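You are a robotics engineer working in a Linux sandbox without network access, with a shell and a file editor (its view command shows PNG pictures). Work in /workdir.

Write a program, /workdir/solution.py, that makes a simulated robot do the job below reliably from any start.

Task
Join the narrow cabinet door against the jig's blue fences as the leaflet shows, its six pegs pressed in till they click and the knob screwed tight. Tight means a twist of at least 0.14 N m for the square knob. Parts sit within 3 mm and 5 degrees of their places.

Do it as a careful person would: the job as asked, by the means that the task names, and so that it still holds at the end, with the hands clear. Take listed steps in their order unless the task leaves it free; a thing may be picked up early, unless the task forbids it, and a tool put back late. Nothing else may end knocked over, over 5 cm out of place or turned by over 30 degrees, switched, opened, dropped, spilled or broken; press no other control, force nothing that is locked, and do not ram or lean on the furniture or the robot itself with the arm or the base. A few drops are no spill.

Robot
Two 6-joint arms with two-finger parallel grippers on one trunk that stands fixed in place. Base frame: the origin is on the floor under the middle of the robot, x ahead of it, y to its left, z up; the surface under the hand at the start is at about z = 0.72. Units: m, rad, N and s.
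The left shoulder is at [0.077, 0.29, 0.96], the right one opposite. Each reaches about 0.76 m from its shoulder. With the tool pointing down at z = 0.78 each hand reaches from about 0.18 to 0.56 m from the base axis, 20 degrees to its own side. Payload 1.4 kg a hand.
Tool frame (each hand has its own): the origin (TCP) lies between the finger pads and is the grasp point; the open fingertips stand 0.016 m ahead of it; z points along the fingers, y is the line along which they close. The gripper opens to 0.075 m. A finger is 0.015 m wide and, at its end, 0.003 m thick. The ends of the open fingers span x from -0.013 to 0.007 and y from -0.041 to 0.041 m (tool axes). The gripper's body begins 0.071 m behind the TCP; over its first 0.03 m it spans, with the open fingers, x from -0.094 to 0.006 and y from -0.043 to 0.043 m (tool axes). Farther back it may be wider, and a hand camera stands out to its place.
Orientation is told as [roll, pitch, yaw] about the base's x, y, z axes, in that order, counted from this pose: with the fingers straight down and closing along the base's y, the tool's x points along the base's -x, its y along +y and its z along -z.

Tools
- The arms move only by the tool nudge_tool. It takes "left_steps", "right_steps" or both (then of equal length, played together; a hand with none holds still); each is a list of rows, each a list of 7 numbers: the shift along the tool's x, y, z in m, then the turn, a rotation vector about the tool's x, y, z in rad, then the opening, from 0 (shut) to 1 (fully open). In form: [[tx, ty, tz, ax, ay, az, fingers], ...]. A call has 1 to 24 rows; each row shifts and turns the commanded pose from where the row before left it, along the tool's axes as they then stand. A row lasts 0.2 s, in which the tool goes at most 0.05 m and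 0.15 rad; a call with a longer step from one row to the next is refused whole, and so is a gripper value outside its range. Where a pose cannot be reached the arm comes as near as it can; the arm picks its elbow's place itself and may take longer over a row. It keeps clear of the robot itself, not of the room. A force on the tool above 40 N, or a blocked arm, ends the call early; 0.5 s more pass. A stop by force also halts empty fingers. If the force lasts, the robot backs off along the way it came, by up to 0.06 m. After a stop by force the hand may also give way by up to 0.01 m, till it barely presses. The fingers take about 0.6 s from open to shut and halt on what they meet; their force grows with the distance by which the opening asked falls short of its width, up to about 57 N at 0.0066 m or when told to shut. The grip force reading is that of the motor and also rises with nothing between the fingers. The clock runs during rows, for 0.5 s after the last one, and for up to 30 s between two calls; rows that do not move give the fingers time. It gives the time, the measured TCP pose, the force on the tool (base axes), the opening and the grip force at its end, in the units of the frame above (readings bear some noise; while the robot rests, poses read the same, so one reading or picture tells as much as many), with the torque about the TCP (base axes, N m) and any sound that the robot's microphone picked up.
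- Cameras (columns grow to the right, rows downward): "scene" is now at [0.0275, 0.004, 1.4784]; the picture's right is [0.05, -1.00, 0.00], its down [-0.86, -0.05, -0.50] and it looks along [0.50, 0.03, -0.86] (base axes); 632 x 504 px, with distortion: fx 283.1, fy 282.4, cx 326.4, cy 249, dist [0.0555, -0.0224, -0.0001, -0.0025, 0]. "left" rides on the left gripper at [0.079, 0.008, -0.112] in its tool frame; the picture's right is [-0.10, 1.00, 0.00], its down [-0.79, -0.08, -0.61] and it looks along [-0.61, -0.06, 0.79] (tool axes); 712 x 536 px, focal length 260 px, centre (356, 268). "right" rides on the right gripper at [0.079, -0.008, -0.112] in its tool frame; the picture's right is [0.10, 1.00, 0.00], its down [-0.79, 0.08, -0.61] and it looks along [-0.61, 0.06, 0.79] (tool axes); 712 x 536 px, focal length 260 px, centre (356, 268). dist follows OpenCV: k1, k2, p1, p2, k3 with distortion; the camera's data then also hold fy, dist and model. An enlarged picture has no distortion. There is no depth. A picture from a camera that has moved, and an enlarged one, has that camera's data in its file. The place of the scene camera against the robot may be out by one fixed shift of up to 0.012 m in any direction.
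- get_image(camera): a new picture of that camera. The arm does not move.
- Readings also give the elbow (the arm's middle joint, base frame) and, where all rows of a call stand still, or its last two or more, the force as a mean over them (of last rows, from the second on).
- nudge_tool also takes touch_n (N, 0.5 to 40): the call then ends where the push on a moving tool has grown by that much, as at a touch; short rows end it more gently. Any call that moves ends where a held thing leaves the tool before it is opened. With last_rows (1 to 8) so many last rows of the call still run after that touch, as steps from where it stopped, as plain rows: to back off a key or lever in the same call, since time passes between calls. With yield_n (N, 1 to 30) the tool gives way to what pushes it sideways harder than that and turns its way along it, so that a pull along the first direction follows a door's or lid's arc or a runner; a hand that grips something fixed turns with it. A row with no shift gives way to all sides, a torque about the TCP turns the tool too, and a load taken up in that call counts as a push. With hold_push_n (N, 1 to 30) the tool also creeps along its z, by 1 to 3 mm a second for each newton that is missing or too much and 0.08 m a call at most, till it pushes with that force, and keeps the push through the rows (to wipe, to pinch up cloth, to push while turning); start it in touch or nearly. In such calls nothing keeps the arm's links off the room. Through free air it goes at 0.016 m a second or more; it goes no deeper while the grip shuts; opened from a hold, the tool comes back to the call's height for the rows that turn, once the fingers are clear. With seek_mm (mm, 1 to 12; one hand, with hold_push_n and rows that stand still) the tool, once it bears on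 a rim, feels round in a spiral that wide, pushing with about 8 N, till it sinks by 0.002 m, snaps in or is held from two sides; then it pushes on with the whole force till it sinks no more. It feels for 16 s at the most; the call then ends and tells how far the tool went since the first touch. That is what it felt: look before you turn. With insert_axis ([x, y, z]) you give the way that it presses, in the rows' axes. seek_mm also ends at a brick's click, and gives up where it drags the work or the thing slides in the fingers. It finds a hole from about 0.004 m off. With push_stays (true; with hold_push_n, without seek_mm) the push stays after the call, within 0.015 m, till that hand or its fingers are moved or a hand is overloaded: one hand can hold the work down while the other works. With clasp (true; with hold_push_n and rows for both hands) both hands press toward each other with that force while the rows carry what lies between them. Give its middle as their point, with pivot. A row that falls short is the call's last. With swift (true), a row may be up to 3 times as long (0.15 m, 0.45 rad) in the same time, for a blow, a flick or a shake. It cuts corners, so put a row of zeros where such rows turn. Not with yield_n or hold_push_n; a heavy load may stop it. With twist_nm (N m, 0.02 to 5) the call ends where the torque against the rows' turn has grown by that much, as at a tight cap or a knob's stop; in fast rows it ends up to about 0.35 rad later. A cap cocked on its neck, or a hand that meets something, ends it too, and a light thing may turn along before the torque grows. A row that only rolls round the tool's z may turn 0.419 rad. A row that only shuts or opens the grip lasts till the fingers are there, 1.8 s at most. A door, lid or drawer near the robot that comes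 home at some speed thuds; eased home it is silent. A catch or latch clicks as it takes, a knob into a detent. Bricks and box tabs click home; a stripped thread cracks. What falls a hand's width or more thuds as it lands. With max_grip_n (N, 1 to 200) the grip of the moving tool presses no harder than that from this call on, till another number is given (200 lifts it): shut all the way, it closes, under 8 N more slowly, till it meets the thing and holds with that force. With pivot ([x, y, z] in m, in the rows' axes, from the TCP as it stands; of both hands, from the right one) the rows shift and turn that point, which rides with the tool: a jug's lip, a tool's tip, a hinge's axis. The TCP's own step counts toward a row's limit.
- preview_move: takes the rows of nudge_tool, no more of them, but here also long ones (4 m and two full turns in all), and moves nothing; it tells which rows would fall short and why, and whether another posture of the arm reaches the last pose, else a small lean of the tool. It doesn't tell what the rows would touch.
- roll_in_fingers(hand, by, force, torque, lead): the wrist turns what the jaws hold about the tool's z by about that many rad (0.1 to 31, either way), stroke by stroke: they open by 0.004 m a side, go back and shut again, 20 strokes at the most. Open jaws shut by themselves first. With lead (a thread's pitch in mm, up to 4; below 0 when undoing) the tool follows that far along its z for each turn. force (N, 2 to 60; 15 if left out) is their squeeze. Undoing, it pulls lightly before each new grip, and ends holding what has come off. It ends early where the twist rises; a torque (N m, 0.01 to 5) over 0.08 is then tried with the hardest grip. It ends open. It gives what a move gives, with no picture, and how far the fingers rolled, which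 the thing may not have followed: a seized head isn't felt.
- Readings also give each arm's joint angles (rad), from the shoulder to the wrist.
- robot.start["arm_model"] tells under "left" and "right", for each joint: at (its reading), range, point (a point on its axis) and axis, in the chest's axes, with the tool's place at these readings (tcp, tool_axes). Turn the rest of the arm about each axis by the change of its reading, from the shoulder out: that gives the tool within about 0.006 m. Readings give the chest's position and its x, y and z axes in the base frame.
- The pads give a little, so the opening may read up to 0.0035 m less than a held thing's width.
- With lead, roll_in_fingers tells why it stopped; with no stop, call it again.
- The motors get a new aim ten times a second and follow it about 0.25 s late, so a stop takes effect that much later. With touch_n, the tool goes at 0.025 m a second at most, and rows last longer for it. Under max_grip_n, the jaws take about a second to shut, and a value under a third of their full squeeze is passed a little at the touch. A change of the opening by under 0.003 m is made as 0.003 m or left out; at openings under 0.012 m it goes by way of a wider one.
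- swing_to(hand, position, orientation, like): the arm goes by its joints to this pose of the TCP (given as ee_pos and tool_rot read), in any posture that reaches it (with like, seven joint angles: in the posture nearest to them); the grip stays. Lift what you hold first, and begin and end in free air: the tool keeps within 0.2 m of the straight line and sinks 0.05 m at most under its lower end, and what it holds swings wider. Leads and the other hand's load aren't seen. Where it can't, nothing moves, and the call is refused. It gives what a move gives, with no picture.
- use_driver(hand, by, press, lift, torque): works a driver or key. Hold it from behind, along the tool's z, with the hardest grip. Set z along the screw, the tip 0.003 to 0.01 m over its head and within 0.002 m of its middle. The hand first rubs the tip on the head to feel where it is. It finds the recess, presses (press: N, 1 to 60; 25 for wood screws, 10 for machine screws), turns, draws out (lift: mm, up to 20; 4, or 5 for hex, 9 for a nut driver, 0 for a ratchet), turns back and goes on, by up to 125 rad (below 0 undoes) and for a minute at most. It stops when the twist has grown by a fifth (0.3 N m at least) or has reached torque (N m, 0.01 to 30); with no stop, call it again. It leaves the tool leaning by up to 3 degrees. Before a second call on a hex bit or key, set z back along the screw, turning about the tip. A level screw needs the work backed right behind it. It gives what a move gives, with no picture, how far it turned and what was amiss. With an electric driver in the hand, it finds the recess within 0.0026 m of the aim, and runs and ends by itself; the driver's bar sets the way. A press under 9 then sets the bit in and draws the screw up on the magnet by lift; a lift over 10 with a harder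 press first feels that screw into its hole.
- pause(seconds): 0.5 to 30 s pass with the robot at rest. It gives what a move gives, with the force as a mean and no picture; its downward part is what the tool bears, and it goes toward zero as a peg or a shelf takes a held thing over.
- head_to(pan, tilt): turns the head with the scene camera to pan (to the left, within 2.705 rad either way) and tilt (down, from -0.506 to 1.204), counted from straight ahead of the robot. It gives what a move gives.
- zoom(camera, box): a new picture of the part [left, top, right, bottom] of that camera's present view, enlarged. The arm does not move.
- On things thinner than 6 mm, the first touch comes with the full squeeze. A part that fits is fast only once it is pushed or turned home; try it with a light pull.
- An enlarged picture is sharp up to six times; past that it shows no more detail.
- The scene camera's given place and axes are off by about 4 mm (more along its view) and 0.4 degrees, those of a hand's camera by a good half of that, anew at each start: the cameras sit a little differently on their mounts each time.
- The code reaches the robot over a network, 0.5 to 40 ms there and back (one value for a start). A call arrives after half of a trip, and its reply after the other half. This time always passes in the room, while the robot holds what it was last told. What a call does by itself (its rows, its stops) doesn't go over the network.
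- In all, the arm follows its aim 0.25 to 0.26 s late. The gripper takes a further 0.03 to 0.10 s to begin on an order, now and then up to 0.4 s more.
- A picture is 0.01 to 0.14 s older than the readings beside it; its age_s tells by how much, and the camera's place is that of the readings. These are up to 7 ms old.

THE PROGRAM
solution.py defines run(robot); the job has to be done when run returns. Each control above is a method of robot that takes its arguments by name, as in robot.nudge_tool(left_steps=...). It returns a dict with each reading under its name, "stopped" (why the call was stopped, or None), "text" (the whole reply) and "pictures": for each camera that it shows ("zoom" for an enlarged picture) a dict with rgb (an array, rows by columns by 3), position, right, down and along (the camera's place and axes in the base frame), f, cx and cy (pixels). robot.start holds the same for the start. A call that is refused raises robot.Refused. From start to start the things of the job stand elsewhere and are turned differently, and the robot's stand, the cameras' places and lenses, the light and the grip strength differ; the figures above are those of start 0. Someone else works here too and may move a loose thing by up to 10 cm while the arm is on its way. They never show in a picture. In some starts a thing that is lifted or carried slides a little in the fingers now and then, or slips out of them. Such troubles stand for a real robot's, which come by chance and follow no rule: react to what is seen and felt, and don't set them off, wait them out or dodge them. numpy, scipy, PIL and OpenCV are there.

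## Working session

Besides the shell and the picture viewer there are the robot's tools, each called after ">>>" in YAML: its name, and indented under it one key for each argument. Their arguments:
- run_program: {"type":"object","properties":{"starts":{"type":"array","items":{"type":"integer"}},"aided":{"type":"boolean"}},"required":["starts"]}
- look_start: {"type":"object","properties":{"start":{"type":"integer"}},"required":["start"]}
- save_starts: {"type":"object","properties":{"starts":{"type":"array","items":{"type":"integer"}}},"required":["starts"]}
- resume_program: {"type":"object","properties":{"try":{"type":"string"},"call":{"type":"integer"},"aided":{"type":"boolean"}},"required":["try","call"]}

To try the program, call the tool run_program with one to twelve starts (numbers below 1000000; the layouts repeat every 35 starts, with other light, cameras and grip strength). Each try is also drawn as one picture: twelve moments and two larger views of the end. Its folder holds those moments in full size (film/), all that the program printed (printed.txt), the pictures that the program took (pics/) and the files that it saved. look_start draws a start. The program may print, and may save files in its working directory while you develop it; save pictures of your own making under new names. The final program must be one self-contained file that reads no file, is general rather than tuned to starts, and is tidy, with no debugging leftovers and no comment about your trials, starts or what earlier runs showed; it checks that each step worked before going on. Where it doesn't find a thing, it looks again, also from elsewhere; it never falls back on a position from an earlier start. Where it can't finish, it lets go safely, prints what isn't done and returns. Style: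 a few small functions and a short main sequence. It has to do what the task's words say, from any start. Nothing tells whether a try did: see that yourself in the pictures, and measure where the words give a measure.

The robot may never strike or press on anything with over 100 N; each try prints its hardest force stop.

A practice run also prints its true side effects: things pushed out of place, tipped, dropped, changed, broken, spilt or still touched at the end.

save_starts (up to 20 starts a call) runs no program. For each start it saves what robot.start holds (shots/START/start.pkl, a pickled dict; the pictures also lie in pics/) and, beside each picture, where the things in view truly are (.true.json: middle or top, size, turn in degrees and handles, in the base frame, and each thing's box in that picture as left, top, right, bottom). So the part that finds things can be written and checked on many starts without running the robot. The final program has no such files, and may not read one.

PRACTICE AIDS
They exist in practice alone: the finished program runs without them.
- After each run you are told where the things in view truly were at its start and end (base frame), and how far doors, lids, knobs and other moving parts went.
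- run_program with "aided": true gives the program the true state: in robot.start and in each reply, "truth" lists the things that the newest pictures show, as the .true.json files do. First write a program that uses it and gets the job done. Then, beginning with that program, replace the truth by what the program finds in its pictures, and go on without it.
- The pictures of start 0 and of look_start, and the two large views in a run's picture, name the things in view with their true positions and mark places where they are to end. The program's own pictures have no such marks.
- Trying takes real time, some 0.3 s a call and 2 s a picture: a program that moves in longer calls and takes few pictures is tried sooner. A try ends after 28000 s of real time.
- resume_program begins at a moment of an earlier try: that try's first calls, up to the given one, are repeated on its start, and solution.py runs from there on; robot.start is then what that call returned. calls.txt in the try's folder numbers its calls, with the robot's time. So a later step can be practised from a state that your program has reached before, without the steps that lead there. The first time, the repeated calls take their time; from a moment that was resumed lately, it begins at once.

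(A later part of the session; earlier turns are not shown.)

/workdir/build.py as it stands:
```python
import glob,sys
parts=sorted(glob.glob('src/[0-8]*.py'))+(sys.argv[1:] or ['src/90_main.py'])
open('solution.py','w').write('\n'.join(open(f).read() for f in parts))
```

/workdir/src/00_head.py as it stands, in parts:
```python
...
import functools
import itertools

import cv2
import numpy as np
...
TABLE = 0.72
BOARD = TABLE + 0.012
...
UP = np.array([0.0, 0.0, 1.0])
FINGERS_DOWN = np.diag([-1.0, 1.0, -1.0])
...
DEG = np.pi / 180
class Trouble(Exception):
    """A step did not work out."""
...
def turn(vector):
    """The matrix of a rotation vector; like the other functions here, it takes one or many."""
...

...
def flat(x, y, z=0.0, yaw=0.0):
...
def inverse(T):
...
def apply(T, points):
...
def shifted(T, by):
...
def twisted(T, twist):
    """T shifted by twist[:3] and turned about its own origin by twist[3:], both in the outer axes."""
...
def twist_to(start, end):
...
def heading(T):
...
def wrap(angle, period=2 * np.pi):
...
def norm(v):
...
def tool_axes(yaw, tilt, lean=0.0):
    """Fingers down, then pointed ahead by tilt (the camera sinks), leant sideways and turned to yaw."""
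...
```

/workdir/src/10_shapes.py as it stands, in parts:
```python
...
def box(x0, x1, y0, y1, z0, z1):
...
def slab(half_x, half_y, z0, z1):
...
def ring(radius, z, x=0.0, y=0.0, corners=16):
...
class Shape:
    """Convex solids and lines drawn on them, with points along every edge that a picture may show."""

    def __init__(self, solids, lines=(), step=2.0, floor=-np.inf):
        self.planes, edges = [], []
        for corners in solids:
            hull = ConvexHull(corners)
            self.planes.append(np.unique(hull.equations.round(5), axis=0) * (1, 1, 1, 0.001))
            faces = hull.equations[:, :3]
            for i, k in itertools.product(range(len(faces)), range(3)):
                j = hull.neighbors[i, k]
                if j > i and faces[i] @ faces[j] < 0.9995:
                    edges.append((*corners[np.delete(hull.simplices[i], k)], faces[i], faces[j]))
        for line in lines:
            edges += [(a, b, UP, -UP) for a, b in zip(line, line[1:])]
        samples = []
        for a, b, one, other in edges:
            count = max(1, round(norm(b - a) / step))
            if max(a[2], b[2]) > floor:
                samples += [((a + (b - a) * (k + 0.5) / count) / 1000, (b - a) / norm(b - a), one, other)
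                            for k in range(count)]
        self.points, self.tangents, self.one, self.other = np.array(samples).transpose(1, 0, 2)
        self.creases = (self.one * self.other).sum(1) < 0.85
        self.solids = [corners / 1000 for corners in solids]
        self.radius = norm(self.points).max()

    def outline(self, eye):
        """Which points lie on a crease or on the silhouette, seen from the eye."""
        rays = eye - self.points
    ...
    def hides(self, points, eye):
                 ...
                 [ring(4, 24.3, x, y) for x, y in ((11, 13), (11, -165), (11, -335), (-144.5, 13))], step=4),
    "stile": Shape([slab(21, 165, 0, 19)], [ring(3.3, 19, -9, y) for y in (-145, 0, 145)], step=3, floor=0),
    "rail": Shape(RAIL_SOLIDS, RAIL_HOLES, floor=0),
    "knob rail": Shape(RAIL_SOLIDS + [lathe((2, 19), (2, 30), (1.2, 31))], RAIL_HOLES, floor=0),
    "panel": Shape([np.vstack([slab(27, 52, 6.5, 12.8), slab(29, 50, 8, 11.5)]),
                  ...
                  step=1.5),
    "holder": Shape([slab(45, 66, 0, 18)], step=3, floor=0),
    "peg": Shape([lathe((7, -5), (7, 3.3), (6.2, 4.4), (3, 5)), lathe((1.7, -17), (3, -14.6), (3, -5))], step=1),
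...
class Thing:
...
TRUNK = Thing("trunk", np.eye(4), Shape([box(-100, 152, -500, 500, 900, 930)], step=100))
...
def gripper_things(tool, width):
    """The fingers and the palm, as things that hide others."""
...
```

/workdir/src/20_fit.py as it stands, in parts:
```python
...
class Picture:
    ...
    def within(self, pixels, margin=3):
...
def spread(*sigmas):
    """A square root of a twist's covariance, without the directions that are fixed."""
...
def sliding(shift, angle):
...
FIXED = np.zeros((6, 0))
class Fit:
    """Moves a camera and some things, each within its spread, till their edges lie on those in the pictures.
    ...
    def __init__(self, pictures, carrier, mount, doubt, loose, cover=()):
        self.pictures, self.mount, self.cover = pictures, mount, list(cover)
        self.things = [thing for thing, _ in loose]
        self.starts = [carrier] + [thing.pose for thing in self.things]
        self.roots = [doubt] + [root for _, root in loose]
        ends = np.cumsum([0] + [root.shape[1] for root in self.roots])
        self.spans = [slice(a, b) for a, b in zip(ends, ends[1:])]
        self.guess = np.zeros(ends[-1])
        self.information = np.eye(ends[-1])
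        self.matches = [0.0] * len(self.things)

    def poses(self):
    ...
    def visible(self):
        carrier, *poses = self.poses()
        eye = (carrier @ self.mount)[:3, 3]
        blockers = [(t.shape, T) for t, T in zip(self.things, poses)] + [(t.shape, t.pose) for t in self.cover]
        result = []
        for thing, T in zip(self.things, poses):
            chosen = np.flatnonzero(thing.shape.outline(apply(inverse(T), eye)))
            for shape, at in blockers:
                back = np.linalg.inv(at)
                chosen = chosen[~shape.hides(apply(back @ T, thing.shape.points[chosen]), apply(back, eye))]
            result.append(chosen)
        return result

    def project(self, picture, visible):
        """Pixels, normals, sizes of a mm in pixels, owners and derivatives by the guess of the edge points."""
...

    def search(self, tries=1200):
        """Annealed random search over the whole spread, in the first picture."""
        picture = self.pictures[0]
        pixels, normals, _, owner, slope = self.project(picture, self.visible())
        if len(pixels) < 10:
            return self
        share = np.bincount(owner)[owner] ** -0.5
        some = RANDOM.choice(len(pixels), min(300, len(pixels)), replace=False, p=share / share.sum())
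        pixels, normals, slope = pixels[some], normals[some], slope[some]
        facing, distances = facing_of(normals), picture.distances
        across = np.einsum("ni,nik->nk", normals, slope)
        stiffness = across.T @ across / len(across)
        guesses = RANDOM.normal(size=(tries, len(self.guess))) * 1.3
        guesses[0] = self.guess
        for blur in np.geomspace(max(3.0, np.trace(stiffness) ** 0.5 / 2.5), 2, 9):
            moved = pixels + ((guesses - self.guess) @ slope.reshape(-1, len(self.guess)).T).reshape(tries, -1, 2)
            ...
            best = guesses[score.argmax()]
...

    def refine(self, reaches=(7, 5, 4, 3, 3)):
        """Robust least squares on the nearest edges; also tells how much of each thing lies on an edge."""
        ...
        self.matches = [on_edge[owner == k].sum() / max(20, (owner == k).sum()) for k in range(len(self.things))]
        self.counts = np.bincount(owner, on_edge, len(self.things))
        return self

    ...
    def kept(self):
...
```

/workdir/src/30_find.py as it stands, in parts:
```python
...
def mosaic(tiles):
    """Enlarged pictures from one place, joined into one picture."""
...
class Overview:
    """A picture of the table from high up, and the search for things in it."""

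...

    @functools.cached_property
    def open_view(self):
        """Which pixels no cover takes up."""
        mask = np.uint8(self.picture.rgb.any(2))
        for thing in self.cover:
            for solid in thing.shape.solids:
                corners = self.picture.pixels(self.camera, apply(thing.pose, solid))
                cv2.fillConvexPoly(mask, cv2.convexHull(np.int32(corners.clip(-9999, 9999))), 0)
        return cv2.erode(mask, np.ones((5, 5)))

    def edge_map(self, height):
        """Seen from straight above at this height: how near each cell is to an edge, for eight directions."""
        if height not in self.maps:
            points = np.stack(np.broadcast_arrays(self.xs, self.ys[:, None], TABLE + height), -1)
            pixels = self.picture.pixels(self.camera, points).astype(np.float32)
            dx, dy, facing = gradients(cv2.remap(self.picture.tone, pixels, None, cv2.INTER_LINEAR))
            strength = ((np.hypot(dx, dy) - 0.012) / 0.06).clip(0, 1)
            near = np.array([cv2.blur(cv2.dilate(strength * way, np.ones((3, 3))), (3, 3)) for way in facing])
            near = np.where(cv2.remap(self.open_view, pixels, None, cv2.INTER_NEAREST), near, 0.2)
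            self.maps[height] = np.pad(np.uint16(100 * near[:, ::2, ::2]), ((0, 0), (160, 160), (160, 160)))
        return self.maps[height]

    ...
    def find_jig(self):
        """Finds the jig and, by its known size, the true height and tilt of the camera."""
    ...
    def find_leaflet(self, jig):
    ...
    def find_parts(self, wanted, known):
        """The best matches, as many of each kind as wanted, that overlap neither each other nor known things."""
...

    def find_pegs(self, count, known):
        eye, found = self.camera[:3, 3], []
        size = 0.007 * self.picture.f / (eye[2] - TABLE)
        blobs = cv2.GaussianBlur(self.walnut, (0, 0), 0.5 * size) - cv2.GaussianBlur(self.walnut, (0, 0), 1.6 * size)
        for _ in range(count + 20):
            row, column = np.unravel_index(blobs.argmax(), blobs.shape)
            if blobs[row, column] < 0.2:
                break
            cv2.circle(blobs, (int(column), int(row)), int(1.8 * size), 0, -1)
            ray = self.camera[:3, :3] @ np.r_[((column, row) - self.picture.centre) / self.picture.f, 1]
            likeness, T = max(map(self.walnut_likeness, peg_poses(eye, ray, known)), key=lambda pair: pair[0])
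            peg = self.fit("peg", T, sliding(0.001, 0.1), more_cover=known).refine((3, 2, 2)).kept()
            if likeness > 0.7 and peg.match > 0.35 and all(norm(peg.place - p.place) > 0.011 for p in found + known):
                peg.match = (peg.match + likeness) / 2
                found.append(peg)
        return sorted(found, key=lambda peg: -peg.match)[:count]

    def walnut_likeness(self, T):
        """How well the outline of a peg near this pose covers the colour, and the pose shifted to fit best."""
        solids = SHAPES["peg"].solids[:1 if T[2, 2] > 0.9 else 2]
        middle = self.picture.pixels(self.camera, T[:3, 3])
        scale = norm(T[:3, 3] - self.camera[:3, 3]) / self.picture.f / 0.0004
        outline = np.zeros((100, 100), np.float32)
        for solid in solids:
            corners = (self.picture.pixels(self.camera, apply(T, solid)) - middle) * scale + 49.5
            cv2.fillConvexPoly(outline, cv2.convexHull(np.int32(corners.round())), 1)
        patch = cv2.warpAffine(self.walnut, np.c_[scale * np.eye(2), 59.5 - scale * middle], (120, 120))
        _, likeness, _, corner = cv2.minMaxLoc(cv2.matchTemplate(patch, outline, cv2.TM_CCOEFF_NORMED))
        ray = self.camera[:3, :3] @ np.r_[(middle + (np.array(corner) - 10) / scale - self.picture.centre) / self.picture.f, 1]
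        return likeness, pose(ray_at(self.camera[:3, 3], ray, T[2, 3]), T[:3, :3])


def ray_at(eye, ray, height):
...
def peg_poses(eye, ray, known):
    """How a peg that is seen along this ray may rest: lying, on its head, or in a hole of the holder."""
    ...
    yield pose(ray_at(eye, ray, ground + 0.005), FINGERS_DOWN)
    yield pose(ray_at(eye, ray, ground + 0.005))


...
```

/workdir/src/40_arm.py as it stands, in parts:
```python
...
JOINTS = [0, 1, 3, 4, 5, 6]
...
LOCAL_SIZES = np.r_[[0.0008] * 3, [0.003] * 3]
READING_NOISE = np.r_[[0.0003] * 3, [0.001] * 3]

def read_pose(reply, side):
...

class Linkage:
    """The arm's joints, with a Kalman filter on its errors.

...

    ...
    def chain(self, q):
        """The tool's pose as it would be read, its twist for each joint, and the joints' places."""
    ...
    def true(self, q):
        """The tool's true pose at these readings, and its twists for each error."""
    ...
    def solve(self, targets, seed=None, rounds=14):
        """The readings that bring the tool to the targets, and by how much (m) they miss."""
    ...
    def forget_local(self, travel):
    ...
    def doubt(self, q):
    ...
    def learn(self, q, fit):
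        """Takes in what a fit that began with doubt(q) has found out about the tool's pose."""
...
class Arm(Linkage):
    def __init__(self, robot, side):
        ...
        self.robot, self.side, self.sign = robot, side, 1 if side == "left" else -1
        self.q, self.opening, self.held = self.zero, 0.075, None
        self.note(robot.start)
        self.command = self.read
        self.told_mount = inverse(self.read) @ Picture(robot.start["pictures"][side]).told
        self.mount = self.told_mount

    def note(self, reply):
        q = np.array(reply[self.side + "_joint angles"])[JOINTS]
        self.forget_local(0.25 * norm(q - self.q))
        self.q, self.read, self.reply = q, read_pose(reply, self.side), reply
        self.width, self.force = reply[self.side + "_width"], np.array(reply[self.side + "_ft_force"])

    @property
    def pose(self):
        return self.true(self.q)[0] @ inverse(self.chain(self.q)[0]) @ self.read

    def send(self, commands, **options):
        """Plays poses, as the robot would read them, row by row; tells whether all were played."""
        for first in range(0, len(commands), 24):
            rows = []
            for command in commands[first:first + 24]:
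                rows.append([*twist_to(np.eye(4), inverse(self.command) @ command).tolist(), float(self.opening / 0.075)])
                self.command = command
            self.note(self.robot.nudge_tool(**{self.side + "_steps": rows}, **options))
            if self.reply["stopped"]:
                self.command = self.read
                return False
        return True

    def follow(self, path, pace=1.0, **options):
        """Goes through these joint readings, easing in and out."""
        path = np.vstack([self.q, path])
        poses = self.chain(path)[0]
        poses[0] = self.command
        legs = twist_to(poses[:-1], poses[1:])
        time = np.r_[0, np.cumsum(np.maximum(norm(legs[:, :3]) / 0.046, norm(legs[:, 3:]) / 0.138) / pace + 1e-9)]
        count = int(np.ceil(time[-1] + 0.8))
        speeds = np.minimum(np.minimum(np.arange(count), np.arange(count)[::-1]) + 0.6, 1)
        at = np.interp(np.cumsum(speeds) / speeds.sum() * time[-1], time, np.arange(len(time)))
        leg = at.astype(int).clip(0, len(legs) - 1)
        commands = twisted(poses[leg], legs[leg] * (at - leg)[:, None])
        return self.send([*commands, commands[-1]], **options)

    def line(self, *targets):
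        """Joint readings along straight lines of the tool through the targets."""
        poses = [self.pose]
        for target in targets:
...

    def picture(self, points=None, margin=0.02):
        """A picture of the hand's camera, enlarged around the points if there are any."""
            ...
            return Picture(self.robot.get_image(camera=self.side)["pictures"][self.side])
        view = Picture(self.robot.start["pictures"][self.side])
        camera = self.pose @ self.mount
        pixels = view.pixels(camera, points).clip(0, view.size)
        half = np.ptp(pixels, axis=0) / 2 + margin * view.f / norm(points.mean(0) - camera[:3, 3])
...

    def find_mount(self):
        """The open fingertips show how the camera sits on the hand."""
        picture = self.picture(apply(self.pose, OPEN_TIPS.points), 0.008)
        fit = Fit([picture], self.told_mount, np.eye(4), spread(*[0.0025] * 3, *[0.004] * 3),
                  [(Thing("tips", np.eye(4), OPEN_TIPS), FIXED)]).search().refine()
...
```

View /workdir/tmp/a.png

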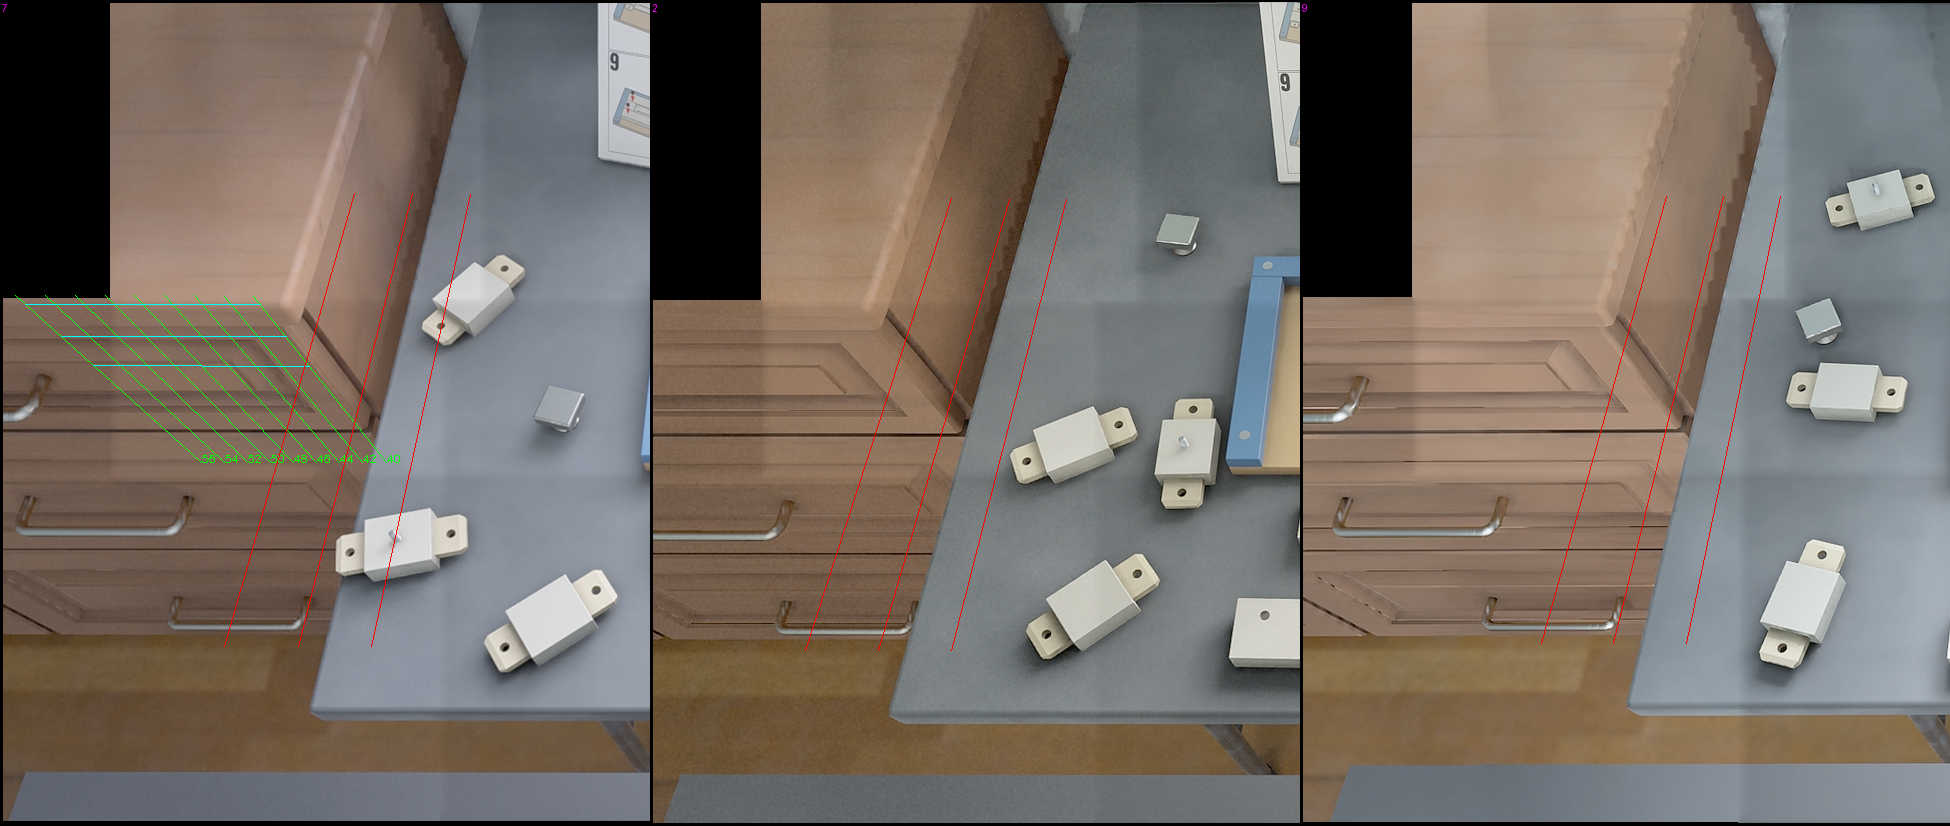

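```bash
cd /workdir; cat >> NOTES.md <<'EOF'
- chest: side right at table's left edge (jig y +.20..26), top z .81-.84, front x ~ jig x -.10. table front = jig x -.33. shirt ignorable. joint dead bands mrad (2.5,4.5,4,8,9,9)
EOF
python - <<'EOF'
s=open('/workdir/src/30_find.py').read()
s=s.replace('''    @functools.cached_property
    def walnut(self):
        """How much each pixel has the pegs' colour, judged against the grey table."""
        tone = np.log(cv2.GaussianBlur(self.picture.rgb.astype(np.float32), (0, 0), 0.8) + 8)
        hue = tone[..., :2] - tone[..., 1:]
        hue -= np.median(hue[(norm(hue) < 0.25) & (self.open_view > 0)], 0)
        return (''','''    @functools.cached_property
    def hue(self):
        """Red over green and green over blue, judged against the grey table."""
        tone = np.log(cv2.GaussianBlur(self.picture.rgb.astype(np.float32), (0, 0), 0.8) + 8)
        hue = tone[..., :2] - tone[..., 1:]
        return hue - np.median(hue[(norm(hue) < 0.25) & (self.open_view > 0)], 0)

    def table_edge(self, start, outward):
        """Where the grey of the table, or the view of it, ends on the way outward from the start."""
        across = np.cross(UP, outward) * np.linspace(-0.14, 0.14, 40)[:, None]
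        line = start + np.outer(np.arange(0, 0.35, 0.002), outward)
        pixels = self.picture.pixels(self.camera, line[:, None] + across).astype(np.float32)
        other = np.where(self.open_view, self.hue.sum(2) > 0.17, 1).astype(np.float32)
        off = cv2.remap(other, pixels, None, cv2.INTER_NEAREST, borderValue=1).mean(1) > 0.8
        return line[np.r_[off[:-1], True].argmax()]

    @functools.cached_property
    def walnut(self):
        """How much each pixel has the pegs' colour."""
        hue = self.hue
        return (''')
a=s.index('    def find_pegs'); b=s.index('    def walnut_likeness')
s=s[:a]+'''    def find_pegs(self, count, known):
        size, found = 0.007 * self.picture.f / (self.camera[2, 3] - TABLE), []
        blobs = cv2.GaussianBlur(self.walnut, (0, 0), 0.5 * size) - cv2.GaussianBlur(self.walnut, (0, 0), 1.6 * size)
        for _ in range(count + 20):
            row, column = np.unravel_index(blobs.argmax(), blobs.shape)
            if blobs[row, column] < 0.2:
                break
            cv2.circle(blobs, (int(column), int(row)), int(1.8 * size), 0, -1)
            peg = self.peg_at(np.array([column, row]), known)
            if peg.match > 0.66 and all(norm(peg.place - other.place) > 0.011 for other in found + known):
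                found.append(peg)
        return sorted(found, key=lambda peg: -peg.match)[:count]

    def peg_at(self, pixel, known):
        """The peg that best explains the colour and the edges around this pixel."""
        options = sorted(map(self.walnut_likeness, peg_poses(self.camera[:3, 3], self.ray(pixel), known)),
                         key=lambda pair: -pair[0])
        pegs = []
        for likeness, T in options[:3]:
            pegs.append(self.fit("peg", T, sliding(0.001, 0.1), more_cover=known).refine((4, 3, 2)).kept())
            pegs[-1].match = 0.6 * likeness + 0.4 * pegs[-1].match
        return max(pegs, key=lambda peg: peg.match)

    def ray(self, pixel):
        return self.camera[:3, :3] @ np.r_[(pixel - self.picture.centre) / self.picture.f, 1]

'''+s[b:]
s=s.replace('''        ray = self.camera[:3, :3] @ np.r_[(middle + (np.array(corner) - 10) / scale - self.picture.centre) / self.picture.f, 1]
''','''        ray = self.ray(middle + (np.array(corner) - 10) / scale)
''')
s=s.replace('''    yield pose(ray_at(eye, ray, ground + 0.005))
''','''    for thing in known:
        for hole in apply(thing.pose, thing.shape.holes):
            if norm(ray_at(eye, ray, hole[2] + 0.005) - hole - 0.005 * UP) < 0.007:
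                yield pose(hole + 0.005 * UP)
''')
open('/workdir/src/30_find.py','w').write(s)

s=open('/workdir/src/10_shapes.py').read()
s=s.replace("lines=(), step=2.0, floor=-np.inf):\n        self.planes, edges = [], []","lines=(), holes=(), step=2.0, floor=-np.inf):\n        self.planes, self.holes, edges = [], np.reshape(holes, (-1, 3)) / 1000, []")
s=s.replace("for line in lines:","for line in [*lines, *(ring(3.3, z, x, y) for x, y, z in holes)]:")
s=s.replace('''        samples = []
        for a, b, one, other in edges:
            count = max(1, round(norm(b - a) / step))
            if max(a[2], b[2]) > floor:
                samples += [((a + (b - a) * (k + 0.5) / count) / 1000, (b - a) / norm(b - a), one, other)
                            for k in range(count)]
        self.points, self.tangents, self.one, self.other = np.array(samples).transpose(1, 0, 2)
''','''        samples = []
        for a, b, one, other in edges:
            count = max(1, round(norm(b - a) / step))
            samples += [((a + (b - a) * (k + 0.5) / count) / 1000, (b - a) / norm(b - a), one, other) for k in range(count)]
        samples = np.array(samples)
        self.skin = samples[np.unique((samples[:, 0] * 500 / step).round(), axis=0, return_index=True)[1], 0]
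        self.points, self.tangents, self.one, self.other = samples[samples[:, 0, 2] > floor].transpose(1, 0, 2)
''')
s=s.replace('''Shape([slab(21, 165, 0, 19)], [ring(3.3, 19, -9, y) for y in (-145, 0, 145)], step=3, floor=0)''','''Shape([slab(21, 165, 0, 19)], holes=[(-9, y, 19) for y in (-145, 0, 145)], step=3, floor=0)''')
s=s.replace('''Shape([slab(45, 66, 0, 18)], step=3, floor=0)''','''Shape([slab(45, 66, 0, 18)], holes=[(x, y, 18) for x in (-25, 25) for y in (-46, 0, 46)], step=3, floor=0)''')
open('/workdir/src/10_shapes.py','w').write(s)

s=open('/workdir/src/20_fit.py').read()
s=s.replace("    def search(self, tries=1200):\n","    def search(self, tries=1000):\n")
s=s.replace('''            chosen = np.flatnonzero(thing.shape.outline(apply(inverse(T), eye)))
            for shape, at in blockers:
                back = np.linalg.inv(at)
                chosen = chosen[~shape.hides(apply(back @ T, thing.shape.points[chosen]), apply(back, eye))]
''','''            chosen = np.flatnonzero(thing.shape.outline(apply(inverse(T), eye)))
            sight = (T[:3, 3] - eye) / norm(T[:3, 3] - eye)
            for shape, at in blockers:
                if norm(np.cross(at[:3, 3] - eye, sight)) < shape.radius + 2 * thing.shape.radius:
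                    back = inverse(at)
                    chosen = chosen[~shape.hides(apply(back @ T, thing.shape.points[chosen]), apply(back, eye))]
''')
s=s.replace('''        self.counts = np.bincount(owner, on_edge, len(self.things))
''','''        self.overall = on_edge.sum() / max(60, len(on_edge))
''')
s=s.replace('''        self.matches = [0.0] * len(self.things)
''','''        self.matches, self.overall = [0.0] * len(self.things), 0.0
''')
open('/workdir/src/20_fit.py','w').write(s)

s=open('/workdir/src/40_arm.py').read()
s=s.replace('''READING_NOISE =''','''FRICTION_LAG = np.array([2.0, 4.0, 3.5, 7.0, 8.0, 8.0]) / 1000
READING_NOISE =''')
a=s.index('    def note(self, reply)'); b=s.index('    def picture(self')
s=s[:a]+'''    def note(self, reply):
        self.reply, self.read = reply, read_pose(reply, self.side)
        self.width, self.force = reply[self.side + "_width"], np.array(reply[self.side + "_ft_force"])
        q = self.readings_for(self.read, np.array(reply[self.side + "_joint angles"])[JOINTS])
        self.forget_local(0.25 * norm(q - self.q))
        self.q = q

    def readings_for(self, T, near):
        there, twists, _ = self.chain(near)
        return near + np.linalg.solve(twists.T @ twists + 1e-4 * np.eye(6), twists.T @ twist_to(there, T))

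    @property
    def pose(self):
        return self.true(self.q)[0]

    def send(self, commands, **options):
        """Plays poses, as the robot would read them, row by row; tells whether all were played."""
        for first in range(0, len(commands), 24):
            poses = np.array([self.command, *commands[first:first + 24]])
            steps = twist_to(np.eye(4), inverse(poses[:-1]) @ poses[1:])
            rows = [[*step, float(self.opening / 0.075)] for step in steps.tolist()]
            self.note(self.robot.nudge_tool(**{self.side + "_steps": rows}, **options))
            self.command = poses[-1]
            if self.reply["stopped"]:
                passed = np.vstack([twisted(T, np.outer(np.linspace(0, 1, 50), leg))
                                    for T, leg in zip(poses, twist_to(poses[:-1], poses[1:]))])
                self.command = passed[norm(twist_to(passed, self.read) * (1, 1, 1, 0.1, 0.1, 0.1)).argmin()]
                return False
        return True

    def follow(self, path, pace=1.0, **options):
        """Goes through these joint readings, easing in and out, with each joint's command ahead by its friction."""
        path = np.vstack([self.q, path])
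        lead = self.readings_for(self.command, self.q) - self.q
        for k, step in enumerate(np.diff(path, axis=0), 1):
            way = np.sign(step)
            lead = np.clip(lead + 6 * step, -FRICTION_LAG, FRICTION_LAG) if len(path) > 2 else np.where(
                np.abs(step) > 0.0008, way * np.maximum(FRICTION_LAG, lead * way), lead)
            path[k] += lead
        poses = self.chain(path)[0]
        poses[0] = self.command
        legs = twist_to(poses[:-1], poses[1:])
        time = np.r_[0, np.cumsum(np.maximum(norm(legs[:, :3]) / 0.046, norm(legs[:, 3:]) / 0.138) / pace + 1e-9)]
        count = int(np.ceil(time[-1] + 1.2))
        speeds = np.minimum(np.minimum(np.arange(count) + 0.6, np.arange(count)[::-1] * 0.5 + 0.25), 1)
        at = np.interp(np.cumsum(speeds) / speeds.sum() * time[-1], time, np.arange(len(time)))
        leg = at.astype(int).clip(0, len(legs) - 1)
        commands = twisted(poses[leg], legs[leg] * (at - leg)[:, None])
        return self.send([*commands, commands[-1]], **options)

    def line(self, *targets):
        """Joint readings along straight lines of the tool through the targets."""
        return self.solve(straight(self.pose, *targets)[1:], self.q)[0]

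    def settle(self, target, tolerance=0.0006, tries=4):
        """Small corrections till the tool is at the target."""
        for _ in range(tries):
            if norm(twist_to(self.pose, target) * (1, 1, 1, 0.05, 0.05, 0.05)) < tolerance:
                break
            self.follow([self.solve(target, self.q)[0]])

    def grip(self, opening, **options):
        self.opening = min(opening, 0.075)
        self.send([self.command] * 2, **options)

    def swing(self, T):
        """Goes by the robot's own way to a pose as it is read, which also renews the record of the command."""
        self.robot.swing_to(hand=self.side, position=T[:3, 3].tolist(),
                            orientation=Rotation.from_matrix(T[:3, :3] @ FINGERS_DOWN).as_euler("xyz").tolist())
        self.command = T
        self.send([T])

'''+s[b:]
s=s.replace('''class Linkage:''','''def straight(*corners):
    """Poses close together on straight lines through the corners."""
    poses = [corners[0]]
    for corner in corners[1:]:
        leg = twist_to(poses[-1], corner)
        count = int(max(norm(leg[:3]) / 0.008, norm(leg[3:]) / 0.05)) + 2
        poses += list(twisted(poses[-1], np.outer(np.arange(1, count + 1) / count, leg)))
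    return np.array(poses)


class Linkage:''')
s=s.replace("        self.q, self.opening, self.held = self.zero, 0.075, None\n","        self.q, self.opening, self.held, self.hold = self.zero, 0.075, None, None\n        self.parking = pose((0.15, 0.55 * self.sign, 1.02), tool_axes(0.9 * self.sign, 0))\n        self.view = Picture(robot.start[\"pictures\"][side])\n")
s=s.replace('''        self.told_mount = inverse(self.read) @ Picture(robot.start["pictures"][side]).told
        self.mount = self.told_mount
''','''        self.mount = inverse(self.read) @ self.view.told
''')
s=s.replace('''        view = Picture(self.robot.start["pictures"][self.side])
        camera = self.pose @ self.mount
''','''        view, camera = self.view, self.pose @ self.mount
''').replace("Fit([picture], self.told_mount,","Fit([picture], self.mount,")
open('/workdir/src/40_arm.py','w').write(s)
EOF
cat > src/50_bench.py <<'EOF'

# ---------------------------------------------------------------- the bench and what lies on it

PARTS = ["stile", "stile", "rail", "rail", "knob rail", "panel", "panel", "knob", "holder"] + ["peg"] * 6
TIP_SIDES = [(5.5, 16), (-5.2, 15), (-23.2, -6), (-70, -61), (6, -61), (6, -6)]


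def finger_points():
    """Points on the edges of the finger on the +y side when shut, with the room that each needs."""
    corners = np.array([(x, np.interp(-z, (-16, 6, 61), (3.2, 6, 26)), z) for x, z in TIP_SIDES])
    shares = [np.linspace(0, 1, n, endpoint=False)[:, None] for n in (4, 8, 6, 1, 6, 8)]
    outer = np.vstack([a + (b - a) * share for a, b, share in zip(corners, np.roll(corners, -1, 0), shares)])
    points = np.vstack([outer, outer * (1, 0, 1)]) / 1000
    return points, np.interp(-points[:, 2], (0, 0.05), (0.0, 0.003))


FINGER_POINTS, FINGER_ROOM = finger_points()
BODY_POINTS = np.array([(x, y, z) for x in (-94, -60, -25, 6) for y in np.linspace(-43, 43, 7) for z in (-71, -101)]) / 1000
STALK_POINTS = np.array([(79, 0, -114), (60, 0, -119), (40, 0, -124), (20, 0, -129), (-44, 0, -140), (-44, 0, -190)]) / 1000
STALK_ROOM = [0.017, 0.01, 0.01, 0.01, 0.045, 0.055]


def hand_points(opening):
    finger = FINGER_POINTS + (0, opening / 2, 0)
    return (np.vstack([finger, finger * (1, -1, 1), BODY_POINTS, STALK_POINTS]),
            np.r_[FINGER_ROOM, FINGER_ROOM, np.full(len(BODY_POINTS), 0.003), STALK_ROOM])


def clearance(poses, points, room, things):
    """For each pose, the least gap between the points that ride on it and the things; up to 3 cm."""
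    gaps = np.full(len(poses), 0.03)
    for thing in things:
        relative = inverse(thing.pose) @ poses
        near = np.flatnonzero(thing.shape.distance(relative[:, :3, 3]) < norm(points).max() + 0.06)
        spots = apply(relative[near], points)
        rooms = np.broadcast_to(room, spots.shape[:2])
        low, high = thing.shape.bounds
        rows, columns = np.nonzero(np.maximum(low - spots, spots - high).max(-1) - rooms < 0.03)
        np.minimum.at(gaps, near[rows], thing.shape.distance(spots[rows, columns]) - rooms[rows, columns])
    return gaps


def block(kind, *bounds):
    return Thing(kind, np.eye(4), Shape([box(*np.multiply(bounds, 1000))], step=500))


class Bench:
    """What is known about the table, the things on it and the arms."""

    def __init__(self, robot):
        self.robot, self.arms = robot, [Arm(robot, "left"), Arm(robot, "right")]
        self.loose, self.joined, self.active = [], [], None
        for arm in self.arms:
            arm.swing(arm.parking)
        robot.head_to(pan=0.0, tilt=1.04)
        picture = self.head_picture()
        view = Overview(picture, picture.told, [TRUNK])
        self.jig = view.find_jig()
        if self.jig.match < 0.6:
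            raise Trouble("the jig is not in sight")
        self.leaflet, self.head = view.find_leaflet(self.jig), view.camera
        self.front = view.table_edge(apply(self.jig.pose, (-0.19, -0.165, 0)), (-1, 0, 0))[0]
        self.left = view.table_edge(apply(self.jig.pose, (-0.05, 0.05, 0)), (0, 1, 0))[1]
        self.table = block("table", -1, 2, -2, 2, 0, TABLE)
        self.furniture = [self.leaflet, block("chest", self.jig.place[0] - 0.14, 2, self.left, 2, 0, TABLE + 0.125),
                          block("trunk", -1, 0.15, -0.42, 0.42, 0.86, 0.94)]
        self.find_loose(Overview(picture, self.head, [TRUNK, self.leaflet]))

    @property
    def things(self):
        """All that stands on the table."""
        return [thing for thing in (self.jig, *self.joined, *self.loose) if all(thing is not arm.held for arm in self.arms)]

    def head_picture(self):
        whole = Picture(self.robot.get_image(camera="scene")["pictures"]["scene"])
        tiles = []
        for xs, ys in itertools.product(((0.17, 0.45), (0.45, 0.83)), ((-0.6, -0.19), (-0.19, 0.19), (0.19, 0.6))):
            pixels = whole.pixels(whole.told, box(*xs, *ys, TABLE, TABLE))
            middle = (pixels.min(0) + pixels.max(0)) / 2
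            half = whole.size / 2 * ((np.ptp(pixels, axis=0) + 8) / whole.size).max()
            tiles.append(self.robot.zoom(camera="scene", box=np.r_[middle - half, middle + half].tolist())["pictures"]["zoom"])
        return mosaic(tiles)

    def missing(self):
        return list((Counter(PARTS) - Counter(thing.kind for thing in self.joined + self.loose)).elements())

    def find_loose(self, view):
        missing = self.missing()
        self.loose += view.find_parts([kind for kind in missing if kind != "peg"], self.things)
        self.loose += view.find_pegs(missing.count("peg"), self.things)

    def survey(self):
        """Forgets where the loose things were and looks for them anew."""
        self.use(None)
        self.loose = []
        self.find_loose(Overview(self.head_picture(), self.head, [TRUNK, self.leaflet]))

    def use(self, arm):
        """Only one arm at a time is over the table."""
        if self.active not in (None, arm):
            other, here = self.active, self.active.pose
            other.follow(other.line(shifted(here, (-0.03, 0, max(0.0, TABLE + 0.17 - here[2, 3])))))
            other.swing(other.parking)
        self.active = arm

    def gaps(self, tools, opening, ignore=(), held=None, hold=None):
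        """How far the hand, and what it holds, stays from everything at each of these poses."""
        obstacles = [thing for thing in self.things + self.furniture if all(thing is not other for other in (held, *ignore))]
        gaps = clearance(tools, *hand_points(opening), obstacles + [self.table])
        if held is not None:
            gaps = np.minimum(gaps, clearance(tools, apply(inverse(hold), held.shape.skin), 0.0, obstacles + [self.table]))
        return gaps

    def travel(self, arm, target):
        """Lifts the hand just enough to pass over everything, and brings it to the target."""
        self.use(arm)
        best = -np.inf, None
        for lift in (0.0, 0.015, 0.03, 0.05, 0.08, 0.12, 0.18):
            ends = [shifted(T, UP * max(0.0, min(arm.pose[2, 3], target[2, 3]) + lift - T[2, 3])) for T in (arm.pose, target)]
            down = arm.solve(straight(ends[1], target))[0]
            up = arm.line(ends[0])
            across = np.linspace(up[-1], down[0], int(np.abs(down[0] - up[-1]).max() / 0.025) + 2)
            tools = arm.true(across)[0]
            tools[:, 2, 3] = np.maximum(tools[:, 2, 3], np.linspace(tools[0, 2, 3], tools[-1, 2, 3], len(tools)))
            across = arm.solve(tools, across, 5)[0]
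            gap = self.gaps(arm.true(across)[0], max(arm.opening, arm.width), held=arm.held, hold=arm.hold).min()
            if gap > best[0]:
                best = gap, np.vstack([up, across, down])
            if gap > 0.012:
                break
        if best[0] < 0.002:
            raise Trouble("there is no free way")
        if not arm.follow(best[1], 0.6 if arm.held else 0.9):
            raise Trouble("the hand was stopped on its way")

    def look(self, arm, focus=None, root=FIXED, enlarged=False):
        """Fits the things in the hand's picture; the arm learns from it. Tells how well the focus matched."""
        picture = arm.picture(apply(focus.pose, focus.shape.points), 0.015) if enlarged else arm.picture()
        tool, loose = arm.pose, [(focus, root)] if focus else []
        for thing in self.things:
            seen = picture.within(picture.pixels(tool @ arm.mount, apply(thing.pose, thing.shape.points))).mean()
            size = thing.shape.radius * picture.f / norm(thing.place - tool[:3, 3])
            if thing is not focus and seen > 0.05 and size > 25:
                loose.append((thing, FIXED))
        cover = [self.leaflet, *gripper_things(tool, arm.width)]
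        if arm.held:
            arm.held.pose = tool @ inverse(arm.hold)
            cover.append(arm.held)
        rough = Fit([picture], tool, arm.mount, arm.doubt(arm.q), loose, cover).search()
        loose = [(thing, root if thing in (focus, self.jig) else sliding(0.001, min(0.03, 0.0006 / thing.shape.radius)))
                 for thing, root in loose]
        fit = Fit([picture], tool, arm.mount, arm.doubt(arm.q), loose, cover)
        fit.guess[:len(rough.guess)] = rough.guess
        fit.refine()
        debug("look", fit, arm, focus)
        if fit.overall < 0.5:
            return 0.0
        arm.learn(arm.q, fit)
        for thing, T, match in zip(fit.things, fit.poses()[1:], fit.matches):
            if match > 0.5 and (thing is focus or thing in self.joined):
                thing.pose = T
        return fit.matches[0] if focus else fit.overall

    def calibrate(self, arm):
        """A few looks at the jig from different sides teach the arm its errors."""
        middle = apply(self.jig.pose, (-0.11, -0.165 + 0.04 * arm.sign, 0))
        ahead = np.arctan2(*(middle - arm.pivots[0])[1::-1])
        views = [((-0.05, 0, 0.17), 0, 12), ((-0.02, 0.05, 0.11), -0.7, 25), ((-0.05, -0.05, 0.1), 0.7, 15),
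                 ((-0.03, 0, 0.08), 0, 30)]
        mounted, good = False, 0
        for offset, yaw, tilt in views * 2:
            target = pose(middle + offset, tool_axes(ahead + yaw, tilt * DEG))
            self.travel(arm, target)
            mounted = mounted or arm.find_mount()
            good += self.look(arm) > 0.6
            if mounted and good == len(views):
                return
        raise Trouble(f"the {arm.side} camera does not match what it sees")
EOF
python - <<'EOF'
s=open('/workdir/src/10_shapes.py').read()
s=s.replace("        self.radius = norm(self.points).max()\n","        self.radius = norm(self.points).max()\n        corners = np.vstack([self.points, *self.solids])\n        self.bounds = corners.min(0), corners.max(0)\n")
open('/workdir/src/10_shapes.py','w').write(s)
s=open('/workdir/src/00_head.py').read().replace('import itertools\n','import itertools\nfrom collections import Counter\n');open('/workdir/src/00_head.py','w').write(s)
EOF
cat > src/60_carry.py <<'EOF'

# ---------------------------------------------------------------- picking up and putting down

HOVER = 0.035
LYING = pose((0, 0, 0.007), turn((0, -np.pi / 2, 0)))
TILTS = np.r_[-40, -37, -33, -28, -20:41:10, 45, 50, 54] * DEG
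Grip = namedtuple("Grip", "hold width opening cost")


@functools.cache
def pinch(tilt, depth):
    """The middle of the pad's level section, this high above its lowest corner, from the tool's origin."""
    corners = np.array([(x, 0, z) for x, z in TIP_SIDES]) @ tool_axes(0, tilt).T / 1000
    level = corners[:, 2].min() + depth
    return np.mean([a + (b - a) * (level - a[2]) / (b[2] - a[2]) for a, b in zip(corners, np.roll(corners, 1, 0))
                    if (a[2] < level) != (b[2] < level)], 0)


def hand_at(point, yaw, tilt, depth):
    return pose(point - turn((0, 0, yaw)) @ pinch(tilt, depth), tool_axes(yaw, tilt))


def grip_spots(thing):
    """Where the fingers may meet the thing: point, the way they point, its width, the pads' depth, and a cost."""
    half, quarter = np.pi, np.pi / 2
    if thing.kind == "peg" and abs(thing.pose[2, 2]) > 0.7:
        return [(thing.place + 0.0005 * UP, k * 15 * DEG, 0.014, 0.004, 0) for k in range(24)]
    if thing.kind == "peg":
        along = np.arctan2(-thing.pose[1, 2], -thing.pose[0, 2])
        return [(apply(thing.pose, (0, 0, 0.001)), along + k * 15 * DEG, 0.014, 0.0056, 0) for k in (0, 12)] + [
            (apply(thing.pose, (0, 0, -0.006)), along + k * quarter, 0.022, 0.0056, 12) for k in (1, 3)] + [
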